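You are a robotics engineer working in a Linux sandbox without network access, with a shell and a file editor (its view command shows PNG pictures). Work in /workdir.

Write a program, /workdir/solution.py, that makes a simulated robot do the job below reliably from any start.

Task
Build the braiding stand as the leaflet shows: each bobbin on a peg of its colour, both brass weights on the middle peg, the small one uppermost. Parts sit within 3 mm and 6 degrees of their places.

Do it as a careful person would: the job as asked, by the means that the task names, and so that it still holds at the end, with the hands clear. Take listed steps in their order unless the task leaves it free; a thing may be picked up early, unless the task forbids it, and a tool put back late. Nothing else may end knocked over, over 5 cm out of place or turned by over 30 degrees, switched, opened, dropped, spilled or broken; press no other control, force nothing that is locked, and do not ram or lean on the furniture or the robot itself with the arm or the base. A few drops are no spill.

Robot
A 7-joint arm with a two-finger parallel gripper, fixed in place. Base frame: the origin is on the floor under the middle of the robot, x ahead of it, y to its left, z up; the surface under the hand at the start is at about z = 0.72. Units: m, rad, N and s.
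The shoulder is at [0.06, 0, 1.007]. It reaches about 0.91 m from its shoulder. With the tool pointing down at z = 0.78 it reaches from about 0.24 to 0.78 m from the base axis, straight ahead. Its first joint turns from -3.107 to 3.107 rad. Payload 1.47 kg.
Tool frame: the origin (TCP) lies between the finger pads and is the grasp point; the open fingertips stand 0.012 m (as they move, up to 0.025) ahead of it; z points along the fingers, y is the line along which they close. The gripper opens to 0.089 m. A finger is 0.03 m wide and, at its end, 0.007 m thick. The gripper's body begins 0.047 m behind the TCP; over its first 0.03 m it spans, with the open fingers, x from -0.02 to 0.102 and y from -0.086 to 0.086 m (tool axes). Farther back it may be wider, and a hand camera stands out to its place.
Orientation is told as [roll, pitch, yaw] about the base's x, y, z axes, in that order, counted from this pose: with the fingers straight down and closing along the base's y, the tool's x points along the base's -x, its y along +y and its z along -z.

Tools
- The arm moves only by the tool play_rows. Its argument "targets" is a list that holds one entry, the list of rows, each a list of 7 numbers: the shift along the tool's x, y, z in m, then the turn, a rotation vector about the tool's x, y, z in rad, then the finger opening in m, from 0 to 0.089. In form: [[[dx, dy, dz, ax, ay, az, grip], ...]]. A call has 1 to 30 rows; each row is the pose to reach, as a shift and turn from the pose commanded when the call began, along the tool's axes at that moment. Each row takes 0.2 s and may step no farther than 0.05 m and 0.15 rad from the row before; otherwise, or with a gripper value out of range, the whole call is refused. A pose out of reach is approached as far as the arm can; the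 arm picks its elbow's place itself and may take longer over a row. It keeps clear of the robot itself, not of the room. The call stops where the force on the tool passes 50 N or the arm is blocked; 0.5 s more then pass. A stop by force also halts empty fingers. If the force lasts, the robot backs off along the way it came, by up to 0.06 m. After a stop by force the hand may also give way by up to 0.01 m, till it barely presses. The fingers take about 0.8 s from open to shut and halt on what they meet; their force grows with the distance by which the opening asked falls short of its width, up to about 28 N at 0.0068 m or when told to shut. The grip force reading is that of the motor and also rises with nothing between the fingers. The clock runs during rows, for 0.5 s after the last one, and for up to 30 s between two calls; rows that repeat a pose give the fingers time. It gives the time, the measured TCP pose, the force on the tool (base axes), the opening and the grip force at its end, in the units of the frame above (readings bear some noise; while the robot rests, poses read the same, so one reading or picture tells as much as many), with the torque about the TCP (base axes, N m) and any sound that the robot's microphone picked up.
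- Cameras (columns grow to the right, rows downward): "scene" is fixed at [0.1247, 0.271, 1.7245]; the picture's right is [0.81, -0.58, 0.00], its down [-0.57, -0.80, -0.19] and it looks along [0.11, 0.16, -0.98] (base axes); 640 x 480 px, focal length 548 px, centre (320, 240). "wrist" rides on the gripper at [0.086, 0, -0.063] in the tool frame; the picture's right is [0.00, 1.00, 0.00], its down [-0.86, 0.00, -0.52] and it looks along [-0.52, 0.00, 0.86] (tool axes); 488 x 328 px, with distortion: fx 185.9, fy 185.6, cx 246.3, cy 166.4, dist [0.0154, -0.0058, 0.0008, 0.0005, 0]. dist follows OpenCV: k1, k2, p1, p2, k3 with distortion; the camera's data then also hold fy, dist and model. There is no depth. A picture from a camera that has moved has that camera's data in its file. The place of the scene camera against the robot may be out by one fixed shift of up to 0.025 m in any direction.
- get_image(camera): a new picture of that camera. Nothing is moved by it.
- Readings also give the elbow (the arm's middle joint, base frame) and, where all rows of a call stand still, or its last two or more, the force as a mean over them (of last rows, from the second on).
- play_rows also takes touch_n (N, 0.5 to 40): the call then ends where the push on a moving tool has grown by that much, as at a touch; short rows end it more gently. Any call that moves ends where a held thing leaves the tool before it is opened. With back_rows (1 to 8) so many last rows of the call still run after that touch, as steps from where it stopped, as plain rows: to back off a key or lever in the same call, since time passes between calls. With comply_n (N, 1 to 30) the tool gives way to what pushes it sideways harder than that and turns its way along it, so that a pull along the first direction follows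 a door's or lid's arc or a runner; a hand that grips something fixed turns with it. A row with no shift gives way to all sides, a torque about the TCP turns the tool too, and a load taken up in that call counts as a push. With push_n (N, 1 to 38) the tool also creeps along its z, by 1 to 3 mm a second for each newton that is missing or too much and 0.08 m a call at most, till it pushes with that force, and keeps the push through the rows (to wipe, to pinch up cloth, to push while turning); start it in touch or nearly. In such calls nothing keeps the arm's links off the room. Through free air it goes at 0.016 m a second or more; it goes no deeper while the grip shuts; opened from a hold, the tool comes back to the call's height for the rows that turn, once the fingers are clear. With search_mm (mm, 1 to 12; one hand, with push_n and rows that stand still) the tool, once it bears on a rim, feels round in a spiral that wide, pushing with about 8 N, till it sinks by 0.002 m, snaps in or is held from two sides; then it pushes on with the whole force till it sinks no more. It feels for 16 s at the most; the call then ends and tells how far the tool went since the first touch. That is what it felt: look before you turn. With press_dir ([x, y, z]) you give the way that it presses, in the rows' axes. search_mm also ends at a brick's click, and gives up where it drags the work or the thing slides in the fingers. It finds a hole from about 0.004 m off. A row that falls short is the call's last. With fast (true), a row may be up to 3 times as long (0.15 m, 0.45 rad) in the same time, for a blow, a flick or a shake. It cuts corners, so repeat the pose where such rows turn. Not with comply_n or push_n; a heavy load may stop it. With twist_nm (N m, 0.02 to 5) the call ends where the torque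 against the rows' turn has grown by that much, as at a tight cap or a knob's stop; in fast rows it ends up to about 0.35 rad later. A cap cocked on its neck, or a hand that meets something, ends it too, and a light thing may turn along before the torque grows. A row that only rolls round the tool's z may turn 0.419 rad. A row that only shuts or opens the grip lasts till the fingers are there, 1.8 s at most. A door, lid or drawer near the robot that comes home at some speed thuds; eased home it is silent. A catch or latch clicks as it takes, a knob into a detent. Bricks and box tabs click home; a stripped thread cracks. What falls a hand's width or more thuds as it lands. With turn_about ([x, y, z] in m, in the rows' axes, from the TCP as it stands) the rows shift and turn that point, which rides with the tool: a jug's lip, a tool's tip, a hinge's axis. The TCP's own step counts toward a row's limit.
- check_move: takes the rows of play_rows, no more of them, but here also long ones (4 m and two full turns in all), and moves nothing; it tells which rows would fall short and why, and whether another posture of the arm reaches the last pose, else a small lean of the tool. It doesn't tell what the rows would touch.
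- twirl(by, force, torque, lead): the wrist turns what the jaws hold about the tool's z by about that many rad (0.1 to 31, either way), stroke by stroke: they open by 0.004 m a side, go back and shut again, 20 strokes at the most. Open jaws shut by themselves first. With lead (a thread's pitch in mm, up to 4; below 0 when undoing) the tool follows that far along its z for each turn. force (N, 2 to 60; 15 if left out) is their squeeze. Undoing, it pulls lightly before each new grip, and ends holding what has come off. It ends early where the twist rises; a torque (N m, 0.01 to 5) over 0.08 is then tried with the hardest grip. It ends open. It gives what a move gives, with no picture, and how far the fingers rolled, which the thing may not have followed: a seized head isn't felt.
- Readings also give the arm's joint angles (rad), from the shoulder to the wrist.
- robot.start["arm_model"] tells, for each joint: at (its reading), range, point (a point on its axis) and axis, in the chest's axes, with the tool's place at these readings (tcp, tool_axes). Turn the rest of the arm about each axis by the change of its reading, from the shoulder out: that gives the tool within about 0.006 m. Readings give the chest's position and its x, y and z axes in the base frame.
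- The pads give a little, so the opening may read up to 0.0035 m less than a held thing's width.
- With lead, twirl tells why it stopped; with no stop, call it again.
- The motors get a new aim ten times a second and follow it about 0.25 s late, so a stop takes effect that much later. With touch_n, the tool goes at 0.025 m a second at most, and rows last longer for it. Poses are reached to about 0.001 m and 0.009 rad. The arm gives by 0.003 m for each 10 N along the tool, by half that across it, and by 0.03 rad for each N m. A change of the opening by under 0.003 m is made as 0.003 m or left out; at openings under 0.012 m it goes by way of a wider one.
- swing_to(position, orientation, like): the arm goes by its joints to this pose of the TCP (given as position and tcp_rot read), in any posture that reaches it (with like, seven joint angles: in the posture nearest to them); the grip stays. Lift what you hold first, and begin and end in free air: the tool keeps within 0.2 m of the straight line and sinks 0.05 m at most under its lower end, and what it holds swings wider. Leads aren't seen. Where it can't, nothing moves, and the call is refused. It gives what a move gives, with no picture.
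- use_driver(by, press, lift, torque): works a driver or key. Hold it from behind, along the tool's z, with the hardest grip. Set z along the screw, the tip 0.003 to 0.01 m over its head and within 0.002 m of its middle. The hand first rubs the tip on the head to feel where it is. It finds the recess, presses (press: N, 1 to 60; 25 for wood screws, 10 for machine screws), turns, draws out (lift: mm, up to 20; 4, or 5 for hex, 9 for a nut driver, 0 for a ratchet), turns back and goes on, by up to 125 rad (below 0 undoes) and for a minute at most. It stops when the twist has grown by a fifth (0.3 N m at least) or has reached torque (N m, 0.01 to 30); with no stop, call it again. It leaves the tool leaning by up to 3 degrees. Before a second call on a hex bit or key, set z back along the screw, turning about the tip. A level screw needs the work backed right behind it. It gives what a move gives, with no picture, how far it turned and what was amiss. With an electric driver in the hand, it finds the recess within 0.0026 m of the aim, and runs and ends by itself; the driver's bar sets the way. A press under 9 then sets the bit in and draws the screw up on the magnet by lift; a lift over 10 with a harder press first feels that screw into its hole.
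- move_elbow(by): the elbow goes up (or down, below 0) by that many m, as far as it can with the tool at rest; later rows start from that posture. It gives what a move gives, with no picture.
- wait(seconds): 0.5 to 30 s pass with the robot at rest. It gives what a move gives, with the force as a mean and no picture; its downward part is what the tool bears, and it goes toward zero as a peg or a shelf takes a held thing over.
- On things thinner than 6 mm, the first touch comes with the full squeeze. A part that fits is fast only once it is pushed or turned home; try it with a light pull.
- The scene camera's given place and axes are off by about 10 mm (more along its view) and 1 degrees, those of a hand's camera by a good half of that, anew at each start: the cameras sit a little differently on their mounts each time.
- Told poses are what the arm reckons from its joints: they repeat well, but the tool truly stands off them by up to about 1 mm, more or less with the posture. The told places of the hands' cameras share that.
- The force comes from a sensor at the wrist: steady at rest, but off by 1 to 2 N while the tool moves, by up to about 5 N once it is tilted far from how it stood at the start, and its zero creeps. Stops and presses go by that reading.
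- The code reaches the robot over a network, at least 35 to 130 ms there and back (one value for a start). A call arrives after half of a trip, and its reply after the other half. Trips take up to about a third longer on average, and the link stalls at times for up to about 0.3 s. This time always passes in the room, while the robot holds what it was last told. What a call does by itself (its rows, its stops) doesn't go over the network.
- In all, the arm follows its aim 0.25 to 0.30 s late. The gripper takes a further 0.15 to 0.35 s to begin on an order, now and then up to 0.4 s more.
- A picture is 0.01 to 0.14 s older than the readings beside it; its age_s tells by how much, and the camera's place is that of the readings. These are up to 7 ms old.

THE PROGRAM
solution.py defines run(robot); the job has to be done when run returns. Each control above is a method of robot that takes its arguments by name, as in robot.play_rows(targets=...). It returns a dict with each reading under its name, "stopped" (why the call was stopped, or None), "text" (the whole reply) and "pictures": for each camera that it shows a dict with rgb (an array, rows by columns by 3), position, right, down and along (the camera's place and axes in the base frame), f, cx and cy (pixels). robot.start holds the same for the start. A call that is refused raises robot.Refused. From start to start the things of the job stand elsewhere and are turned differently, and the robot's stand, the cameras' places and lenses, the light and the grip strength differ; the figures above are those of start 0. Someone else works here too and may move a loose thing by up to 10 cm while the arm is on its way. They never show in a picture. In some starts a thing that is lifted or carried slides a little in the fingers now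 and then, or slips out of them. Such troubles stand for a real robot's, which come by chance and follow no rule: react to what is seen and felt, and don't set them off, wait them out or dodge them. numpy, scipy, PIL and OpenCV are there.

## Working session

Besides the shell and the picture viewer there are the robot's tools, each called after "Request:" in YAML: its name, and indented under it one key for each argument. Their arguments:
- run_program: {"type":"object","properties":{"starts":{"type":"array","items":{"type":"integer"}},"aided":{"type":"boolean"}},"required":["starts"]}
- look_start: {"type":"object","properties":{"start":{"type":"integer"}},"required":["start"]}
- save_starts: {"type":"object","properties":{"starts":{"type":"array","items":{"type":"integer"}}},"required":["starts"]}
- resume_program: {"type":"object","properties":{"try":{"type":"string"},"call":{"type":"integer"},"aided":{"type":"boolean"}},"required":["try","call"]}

Start 0 reads:
time: 0.0
position: [0.3618, 0.172, 1.08]
tcp_rot: [0.002, 0.0, 0.002]
wrist_force: [0.0, 0.0, 0.0]
wrist_torque: [0.0, 0.0, 0.0]
gripper_width: 0.089
gripper_force: 0.0
joint angles: [1.094, -0.503, -0.438, 2.14, -0.206, 1.466, -2.416]
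elbow: [0.034, -0.099, 1.287]
chest position: [-0.0001, -0.0, 1.0069]
chest axes: [[1.0, 0.0004, 0.0], [-0.0004, 1.0, 0.0], [0.0, 0.0, 1.0]]
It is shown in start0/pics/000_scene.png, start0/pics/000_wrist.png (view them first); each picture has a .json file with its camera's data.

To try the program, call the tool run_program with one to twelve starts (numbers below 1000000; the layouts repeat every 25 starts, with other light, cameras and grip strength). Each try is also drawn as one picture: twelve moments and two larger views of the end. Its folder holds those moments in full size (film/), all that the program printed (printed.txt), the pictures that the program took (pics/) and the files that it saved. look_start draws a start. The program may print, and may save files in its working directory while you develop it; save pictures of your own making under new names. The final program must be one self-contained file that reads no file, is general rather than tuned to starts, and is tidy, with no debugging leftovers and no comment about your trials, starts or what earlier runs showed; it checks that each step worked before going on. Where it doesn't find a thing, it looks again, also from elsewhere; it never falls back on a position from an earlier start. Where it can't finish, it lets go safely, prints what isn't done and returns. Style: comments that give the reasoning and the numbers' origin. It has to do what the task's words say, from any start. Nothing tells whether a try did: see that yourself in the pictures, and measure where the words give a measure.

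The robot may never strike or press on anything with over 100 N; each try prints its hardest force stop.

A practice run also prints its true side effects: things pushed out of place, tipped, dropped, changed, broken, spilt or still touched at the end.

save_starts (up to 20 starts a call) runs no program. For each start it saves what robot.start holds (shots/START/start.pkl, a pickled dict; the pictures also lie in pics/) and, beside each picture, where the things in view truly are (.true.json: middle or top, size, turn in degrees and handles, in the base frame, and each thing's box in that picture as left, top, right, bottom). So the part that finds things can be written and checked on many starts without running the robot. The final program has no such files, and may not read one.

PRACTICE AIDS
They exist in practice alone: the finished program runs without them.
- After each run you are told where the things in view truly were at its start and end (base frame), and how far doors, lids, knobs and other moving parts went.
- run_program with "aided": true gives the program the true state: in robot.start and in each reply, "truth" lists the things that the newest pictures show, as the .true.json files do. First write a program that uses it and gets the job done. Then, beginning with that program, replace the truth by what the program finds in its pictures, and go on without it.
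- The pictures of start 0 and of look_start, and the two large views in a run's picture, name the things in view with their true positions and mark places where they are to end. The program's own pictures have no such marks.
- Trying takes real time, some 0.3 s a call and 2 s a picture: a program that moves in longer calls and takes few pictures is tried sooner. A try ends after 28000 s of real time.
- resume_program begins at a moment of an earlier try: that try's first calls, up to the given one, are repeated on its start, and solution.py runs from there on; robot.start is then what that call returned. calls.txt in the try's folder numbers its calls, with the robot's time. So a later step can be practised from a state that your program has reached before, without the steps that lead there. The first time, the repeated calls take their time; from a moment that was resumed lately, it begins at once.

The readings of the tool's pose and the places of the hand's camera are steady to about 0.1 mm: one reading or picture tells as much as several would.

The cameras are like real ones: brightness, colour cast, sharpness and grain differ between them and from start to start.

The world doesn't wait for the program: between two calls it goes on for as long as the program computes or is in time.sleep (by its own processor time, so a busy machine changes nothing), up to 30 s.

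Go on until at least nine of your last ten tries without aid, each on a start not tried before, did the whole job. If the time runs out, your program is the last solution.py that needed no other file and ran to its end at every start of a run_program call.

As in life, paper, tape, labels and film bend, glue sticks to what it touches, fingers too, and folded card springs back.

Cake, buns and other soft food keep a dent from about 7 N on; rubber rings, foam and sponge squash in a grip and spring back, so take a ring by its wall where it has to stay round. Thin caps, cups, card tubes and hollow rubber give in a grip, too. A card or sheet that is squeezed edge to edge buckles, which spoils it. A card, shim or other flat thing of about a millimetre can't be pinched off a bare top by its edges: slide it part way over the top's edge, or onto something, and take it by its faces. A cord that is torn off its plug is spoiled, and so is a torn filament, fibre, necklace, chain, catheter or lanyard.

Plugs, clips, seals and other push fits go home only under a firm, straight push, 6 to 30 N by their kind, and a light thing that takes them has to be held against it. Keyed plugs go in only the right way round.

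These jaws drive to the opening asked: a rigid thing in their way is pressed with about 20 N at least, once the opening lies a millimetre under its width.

```bash
cd /workdir; ls -laR . | head -50; cat start0/pics/*.json; nproc; free -g; python3 -c "import cv2, numpy, scipy; print(cv2.__version__, numpy.__version__, scipy.__version__)"
```

```text
.:
total 16
drwxr-xr-x  4 agent agent 4096 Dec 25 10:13 .
drwxr-xr-x 22 root  root  4096 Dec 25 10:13 ..
drwxr-xr-x  2 agent agent 4096 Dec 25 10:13 pics
drwxr-xr-x  3 agent agent 4096 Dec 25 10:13 start0

./pics:
total 8
drwxr-xr-x 2 agent agent 4096 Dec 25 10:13 .
drwxr-xr-x 4 agent agent 4096 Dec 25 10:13 ..

./start0:
total 12
drwxr-xr-x 3 agent agent 4096 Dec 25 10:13 .
drwxr-xr-x 4 agent agent 4096 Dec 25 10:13 ..
drwxr-xr-x 2 agent agent 4096 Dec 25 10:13 pics

./start0/pics:
total 756
drwxr-xr-x 2 agent agent   4096 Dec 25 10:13 .
drwxr-xr-x 3 agent agent   4096 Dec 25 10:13 ..
-rw-r--r-- 1 agent agent    196 Jan  1  1970 000_scene.json
-rw-r--r-- 1 agent agent 479986 Jan  1  1970 000_scene.png
-rw-r--r-- 1 agent agent    272 Jan  1  1970 000_wrist.json
-rw-r--r-- 1 agent agent 272322 Jan  1  1970 000_wrist.png
{"position": [0.1247, 0.271, 1.7245], "right": [0.8113, -0.5847, 0.0], "down": [-0.5735, -0.7958, -0.1945], "along": [0.1137, 0.1578, -0.9809], "f": 548.0, "cx": 320.0, "cy": 240.0, "age_s": 0.04}{"position": [0.2759, 0.1715, 1.1443], "right": [-0.0015, 1.0, 0.0005], "down": [0.8564, 0.001, 0.5164], "along": [0.5164, 0.0012, -0.8564], "f": 185.9, "cx": 246.3, "cy": 166.4, "fy": 185.6, "dist": [0.0154, -0.0058, 0.0008, 0.0005, 0], "model": "radial", "age_s": 0.022}2
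               total        used        free      shared  buff/cache   available
Mem:               3           0           3           0           0           3
Swap:              0           0           0
4.12.0 2.3.5 1.16.1
```

View /workdir/start0/pics/000_scene.png

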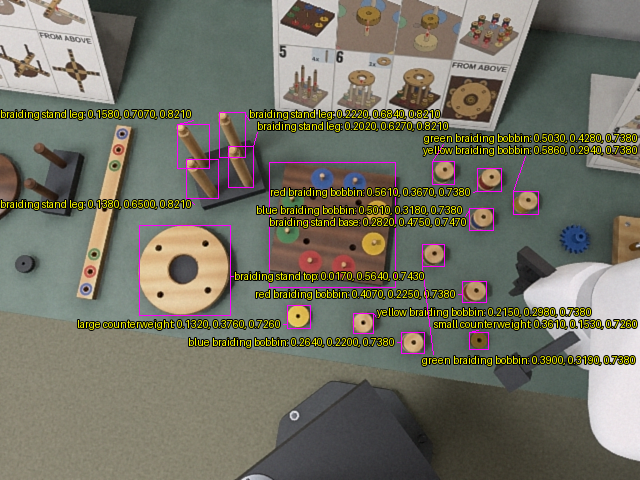

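View /workdir/start0/pics/000_wrist.png

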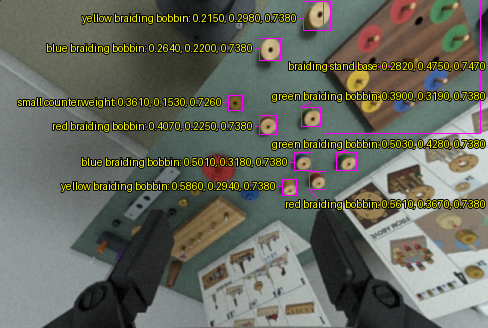

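Request:
save_starts:
  starts: [0,1,2,3,4,5,6,7,8,9,10,11,12,13,14,15,16,17,18,19]

```text
shots/0: start.pkl, pics/000_scene.true.json, pics/000_wrist.true.json
shots/1: start.pkl, pics/000_scene.true.json, pics/000_wrist.true.json
shots/2: start.pkl, pics/000_scene.true.json, pics/000_wrist.true.json
shots/3: start.pkl, pics/000_scene.true.json, pics/000_wrist.true.json
shots/4: start.pkl, pics/000_scene.true.json, pics/000_wrist.true.json
shots/5: start.pkl, pics/000_scene.true.json, pics/000_wrist.true.json
shots/6: start.pkl, pics/000_scene.true.json, pics/000_wrist.true.json
shots/7: start.pkl, pics/000_scene.true.json, pics/000_wrist.true.json
shots/8: start.pkl, pics/000_scene.true.json, pics/000_wrist.true.json
shots/9: start.pkl, pics/000_scene.true.json, pics/000_wrist.true.json
shots/10: start.pkl, pics/000_scene.true.json, pics/000_wrist.true.json
shots/11: start.pkl, pics/000_scene.true.json, pics/000_wrist.true.json
shots/12: start.pkl, pics/000_scene.true.json, pics/000_wrist.true.json
shots/13: start.pkl, pics/000_scene.true.json, pics/000_wrist.true.json
shots/14: start.pkl, pics/000_scene.true.json, pics/000_wrist.true.json
shots/15: start.pkl, pics/000_scene.true.json, pics/000_wrist.true.json
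shots/16: start.pkl, pics/000_scene.true.json, pics/000_wrist.true.json
shots/17: start.pkl, pics/000_scene.true.json, pics/000_wrist.true.json
shots/18: start.pkl, pics/000_scene.true.json, pics/000_wrist.true.json
shots/19: start.pkl, pics/000_scene.true.json, pics/000_wrist.true.json
```

Request:
look_start:
  start: 1

```text
time: 0.0
position: [0.1091, 0.363, 1.0855]
tcp_rot: [0.002, 0.0, 0.002]
wrist_force: [0.0, 0.0, 0.0]
wrist_torque: [0.0, 0.0, 0.0]
gripper_width: 0.0888
gripper_force: 0.3
joint angles: [1.414, -0.379, 0.017, 2.077, 0.007, 1.443, -1.714]
elbow: [0.05, -0.0592, 1.2989]
chest position: [-0.0001, 0.0001, 1.0071]
chest axes: [[1.0, 0.0004, 0.0], [-0.0004, 1.0, 0.0], [0.0, 0.0, 1.0]]
pictures: runs/002_start1/pics/000_scene.png, runs/002_start1/pics/000_wrist.png
```

```bash
cd /workdir; ls -R shots/0 runs; cat shots/0/pics/000_scene.true.json; echo; python3 -c "
import pickle
d=pickle.load(open('shots/0/start.pkl','rb'))
for k,v in d.items():
    if k=='pictures':
        for c,p in v.items(): print(c,{a:(b if a!='rgb' else b.shape) for a,b in p.items()})
    else: print(k,repr(v))
"
```

```text
runs:
002_start1

runs/002_start1:
pics

runs/002_start1/pics:
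000_scene.json
000_scene.png
000_wrist.json
000_wrist.png

shots/0:
pics
start.pkl

shots/0/pics:
000_scene.json
000_scene.png
000_scene.true.json
000_wrist.json
000_wrist.png
000_wrist.true.json
{"time_s": 0.0, "things": [{"name": "braiding stand base", "centre": [0.282, 0.475, 0.747], "size": [0.204, 0.204, 0.054], "yaw": -45.0, "tilt": 0, "foot_top_z": [0.72, 0.774], "box": [269, 162, 395, 287]}, {"name": "large counterweight", "centre": [0.132, 0.376, 0.726], "size": [0.04, 0.04, 0.013], "yaw": -17.0, "tilt": 0, "foot_top_z": [0.72, 0.733], "box": [287, 305, 310, 328]}, {"name": "small counterweight", "centre": [0.361, 0.153, 0.726], "size": [0.029, 0.029, 0.013], "yaw": -127.0, "tilt": 0, "foot_top_z": [0.72, 0.733], "box": [469, 332, 488, 349]}, {"name": "red braiding bobbin", "centre": [0.407, 0.225, 0.738], "size": [0.034, 0.034, 0.036], "yaw": 155.0, "tilt": 0, "foot_top_z": [0.72, 0.756], "box": [462, 281, 486, 302]}, {"name": "red braiding bobbin", "centre": [0.561, 0.367, 0.738], "size": [0.034, 0.034, 0.036], "yaw": -135.0, "tilt": 0, "foot_top_z": [0.72, 0.756], "box": [477, 168, 501, 191]}, {"name": "yellow braiding bobbin", "centre": [0.586, 0.294, 0.738], "size": [0.034, 0.034, 0.036], "yaw": -27.0, "tilt": 0, "foot_top_z": [0.72, 0.756], "box": [513, 191, 538, 214]}, {"name": "yellow braiding bobbin", "centre": [0.215, 0.298, 0.738], "size": [0.034, 0.034, 0.036], "yaw": -57.0, "tilt": 0, "foot_top_z": [0.72, 0.756], "box": [353, 313, 373, 333]}, {"name": "blue braiding bobbin", "centre": [0.501, 0.318, 0.738], "size": [0.034, 0.034, 0.036], "yaw": 89.0, "tilt": 0, "foot_top_z": [0.72, 0.756], "box": [469, 208, 493, 230]}, {"name": "blue braiding bobbin", "centre": [0.264, 0.22, 0.738], "size": [0.034, 0.034, 0.036], "yaw": 33.0, "tilt": 0, "foot_top_z":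 [0.72, 0.756], "box": [401, 332, 424, 353]}, {"name": "green braiding bobbin", "centre": [0.503, 0.428, 0.738], "size": [0.034, 0.034, 0.036], "yaw": 48.0, "tilt": 0, "foot_top_z": [0.72, 0.756], "box": [432, 161, 454, 184]}, {"name": "green braiding bobbin", "centre": [0.39, 0.319, 0.738], "size": [0.034, 0.034, 0.036], "yaw": -133.0, "tilt": 0, "foot_top_z": [0.72, 0.756], "box": [422, 244, 444, 266]}, {"name": "braiding stand leg", "centre": [0.138, 0.65, 0.821], "size": [0.019, 0.019, 0.186], "yaw": -20.0, "tilt": 0, "foot_top_z": [0.728, 0.914], "box": [186, 159, 218, 198]}, {"name": "braiding stand leg", "centre": [0.158, 0.707, 0.821], "size": [0.019, 0.019, 0.186], "yaw": -20.0, "tilt": 0, "foot_top_z": [0.728, 0.914], "box": [177, 124, 209, 168]}, {"name": "braiding stand leg", "centre": [0.202, 0.627, 0.821], "size": [0.019, 0.019, 0.186], "yaw": -20.0, "tilt": 0, "foot_top_z": [0.728, 0.914], "box": [228, 146, 253, 187]}, {"name": "braiding stand leg", "centre": [0.222, 0.684, 0.821], "size": [0.019, 0.019, 0.186], "yaw": -20.0, "tilt": 0, "foot_top_z": [0.728, 0.914], "box": [219, 112, 245, 157]}, {"name": "braiding stand top", "centre": [0.017, 0.564, 0.743], "size": [0.162, 0.162, 0.018], "yaw": -31.0, "tilt": 0, "foot_top_z": [0.734, 0.752], "box": [139, 225, 230, 315]}]}
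stopped None
text 'time: 0.0\nposition: [0.3618, 0.172, 1.08]\ntcp_rot: [0.002, 0.0, 0.002]\nwrist_force: [0.0, 0.0, 0.0]\nwrist_torque: [0.0, 0.0, 0.0]\ngripper_width: 0.089\ngripper_force: 0.0\njoint angles: [1.094, -0.503, -0.438, 2.14, -0.206, 1.466, -2.416]\nelbow: [0.034, -0.099, 1.287]\nchest position: [-0.0001, -0.0, 1.0069]\nchest axes: [[1.0, 0.0004, 0.0], [-0.0004, 1.0, 0.0], [0.0, 0.0, 1.0]]'
time 0.0
position [0.3618, 0.172, 1.08]
tcp_rot [0.002, 0.0, 0.002]
wrist_force [0.0, 0.0, 0.0]
wrist_torque [0.0, 0.0, 0.0]
gripper_width 0.089
gripper_force 0.0
joint angles [1.094, -0.503, -0.438, 2.14, -0.206, 1.466, -2.416]
elbow [0.034, -0.099, 1.287]
chest position [-0.0001, -0.0, 1.0069]
chest axes [[1.0, 0.0004, 0.0], [-0.0004, 1.0, 0.0], [0.0, 0.0, 1.0]]
scene {'position': array([0.1247, 0.271 , 1.7245]), 'right': array([ 0.8113, -0.5847,  0.    ]), 'down': array([-0.5735, -0.7958, -0.1945]), 'along': array([ 0.1137,  0.1578, -0.9809]), 'f': 548.0, 'cx': 320.0, 'cy': 240.0, 'age_s': 0.04, 'rgb': (480, 640, 3)}
wrist {'position': array([0.2759, 0.1715, 1.1443]), 'right': array([-1.5e-03,  1.0e+00,  5.0e-04]), 'down': array([0.8564, 0.001 , 0.5164]), 'along': array([ 0.5164,  0.0012, -0.8564]), 'f': 185.9, 'cx': 246.3, 'cy': 166.4, 'fy': 185.6, 'dist': array([ 0.0154, -0.0058,  0.0008,  0.0005,  0.    ]), 'model': 'radial', 'age_s': 0.022, 'rgb': (328, 488, 3)}
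arm_model {'at': [1.09467, -0.50283, -0.43808, 2.1389, -0.20612, 1.4666, -2.41571], 'range': [[-3.05433, 3.05433], [-2.02458, 2.05949], [-3.05433, 3.05433], [-0.05236, 3.15905], [-3.05433, 3.05433], [-1.65806, 3.10669], [-3.05433, 3.05433]], 'point': [[0.06, 0.0, 0.0], [0.06, 0.0, 0.0], [-0.0047, -0.1255, 0.2567], [0.0342, -0.0987, 0.2796], [0.3051, 0.121, 0.3196], [0.3051, 0.121, 0.3196], [0.3619, 0.1716, 0.2227]], 'axis': [[0.0, 0.0, 1.0], [-0.8888, 0.4583, 0.0], [-0.2209, -0.4284, 0.8762], [-0.6345, 0.7454, 0.2044], [0.7432, 0.6611, -0.1035], [-0.6646, 0.7472, 0.0008], [-0.0001, 0.0009, -1.0]], 'slides': [False, False, False, False, False, False, False], 'tcp': [0.3619, 0.1718, 0.0729], 'tool_axes': [[-1.0, -0.0011, 0.0001], [-0.0011, 1.0, 0.0009], [-0.0001, 0.0009, -1.0]]}
```

View /workdir/runs/002_start1/pics/000_scene.png

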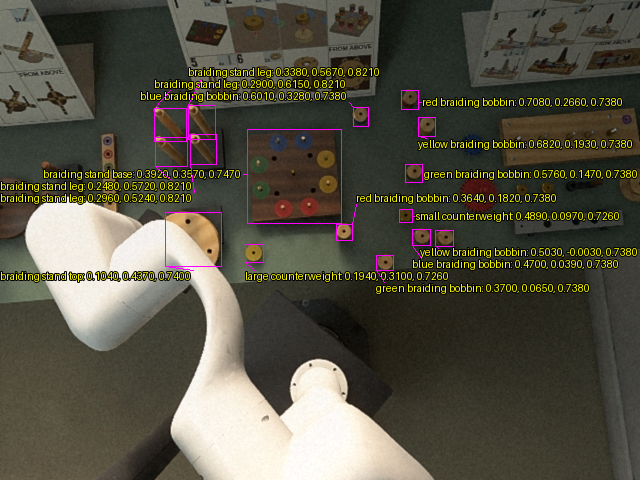

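Request:
save_starts:
  starts: [20,21,22,23,24]

```text
shots/20: start.pkl, pics/000_scene.true.json, pics/000_wrist.true.json
shots/21: start.pkl, pics/000_scene.true.json, pics/000_wrist.true.json
shots/22: start.pkl, pics/000_scene.true.json, pics/000_wrist.true.json
shots/23: start.pkl, pics/000_scene.true.json, pics/000_wrist.true.json
shots/24: start.pkl, pics/000_scene.true.json, pics/000_wrist.true.json
```

```bash
cd /workdir; mkdir -p v; python3 -c "
import pickle,cv2,numpy as np
ims=[]
for s in range(25):
    d=pickle.load(open(f'shots/{s}/start.pkl','rb'))
    ims.append(d['pictures']['scene']['rgb'][:,:,::-1])
    print(s,d['position'],d['pictures']['scene']['position'],d['pictures']['scene']['f'],ims[-1].shape, d['pictures']['wrist']['rgb'].shape, d['pictures']['wrist']['f'])
for k in range(0,24,6):
    cv2.imwrite(f'v/m{k}.jpg',np.vstack([np.hstack(ims[k:k+3]),np.hstack(ims[k+3:k+6])]),[1,92])
cv2.imwrite('v/s0.png',cv2.resize(ims[0],None,fx=2.5,fy=2.5,interpolation=cv2.INTER_CUBIC))
"
```

```text
0 [0.3618, 0.172, 1.08] [0.1247 0.271  1.7245] 548.0 (480, 640, 3) (328, 488, 3) 185.9
1 [0.1091, 0.363, 1.0855] [0.2299 0.157  1.8   ] 465.8 (480, 640, 3) (328, 488, 3) 185.9
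2 [0.5026, -0.0015, 1.0076] [0.1392 0.2725 1.7061] 554.4 (480, 640, 3) (328, 488, 3) 185.9
3 [0.38, 0.255, 1.0742] [0.2746 0.0306 1.7684] 524.9 (480, 640, 3) (328, 488, 3) 185.9
4 [0.4147, 0.2053, 1.0338] [-0.1707  0.3854  2.0377] 659.4 (480, 640, 3) (328, 488, 3) 185.9
5 [0.2398, 0.4707, 0.9932] [0.08   0.3651 1.693 ] 505.9 (480, 640, 3) (328, 488, 3) 185.9
6 [0.3581, 0.3471, 1.0349] [0.1327 0.1791 2.0861] 659.4 (480, 640, 3) (328, 488, 3) 185.9
7 [0.4339, -0.2385, 0.9956] [0.2552 0.168  1.7758] 542.5 (480, 640, 3) (328, 488, 3) 185.9
8 [0.0414, 0.3585, 1.0807] [0.1366 0.2448 1.6875] 644.1 (480, 640, 3) (328, 488, 3) 185.9
9 [0.4595, 0.2435, 1.0522] [ 0.2339 -0.7045  1.4048] 494.6 (480, 640, 3) (328, 488, 3) 185.9
10 [0.2438, 0.2642, 1.0482] [0.0731 0.4582 1.7263] 534.2 (480, 640, 3) (328, 488, 3) 185.9
11 [0.4129, 0.1785, 1.0034] [-0.0562  0.4982  1.5244] 491.5 (480, 640, 3) (328, 488, 3) 185.9
12 [0.2532, 0.2515, 1.0285] [0.3044 0.2004 1.7996] 388.5 (480, 640, 3) (328, 488, 3) 185.9
13 [0.4431, -0.2977, 1.0083] [0.2394 0.1853 1.7392] 539.5 (480, 640, 3) (328, 488, 3) 185.9
14 [0.3632, 0.1475, 1.0741] [ 0.3283 -0.0564  2.0564] 568.1 (480, 640, 3) (328, 488, 3) 185.9
15 [0.3742, 0.1694, 1.0695] [ 0.2672 -0.0598  1.7351] 502.1 (480, 640, 3) (328, 488, 3) 185.9
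16 [0.4269, 0.3043, 1.0283] [ 0.2437 -0.0798  1.7337] 659.4 (480, 640, 3) (328, 488, 3) 185.9
17 [0.1505, 0.3289, 0.9914] [0.2604 0.127  1.7269] 561.5 (480, 640, 3) (328, 488, 3) 185.9
18 [0.1931, 0.3012, 1.0594] [0.3412 0.1172 1.7254] 381.5 (480, 640, 3) (328, 488, 3) 185.9
19 [0.4469, 0.1996, 1.0619] [ 0.2144 -0.3388  1.7671] 361.8 (480, 640, 3) (328, 488, 3) 185.9
20 [0.353, 0.3484, 0.9871] [ 0.1927 -0.0277  1.7399] 582.8 (480, 640, 3) (328, 488, 3) 185.9
21 [0.0135, 0.4057, 1.0146] [0.2037 0.2541 1.7952] 491.6 (480, 640, 3) (328, 488, 3) 185.9
22 [0.0916, 0.3865, 1.0858] [ 0.387  -0.1248  2.0311] 585.8 (480, 640, 3) (328, 488, 3) 185.9
23 [0.2538, 0.3476, 0.9907] [0.2258 0.2102 1.7618] 382.6 (480, 640, 3) (328, 488, 3) 185.9
24 [0.3095, 0.3151, 1.0174] [0.244  0.0265 2.0142] 625.8 (480, 640, 3) (328, 488, 3) 185.9
```

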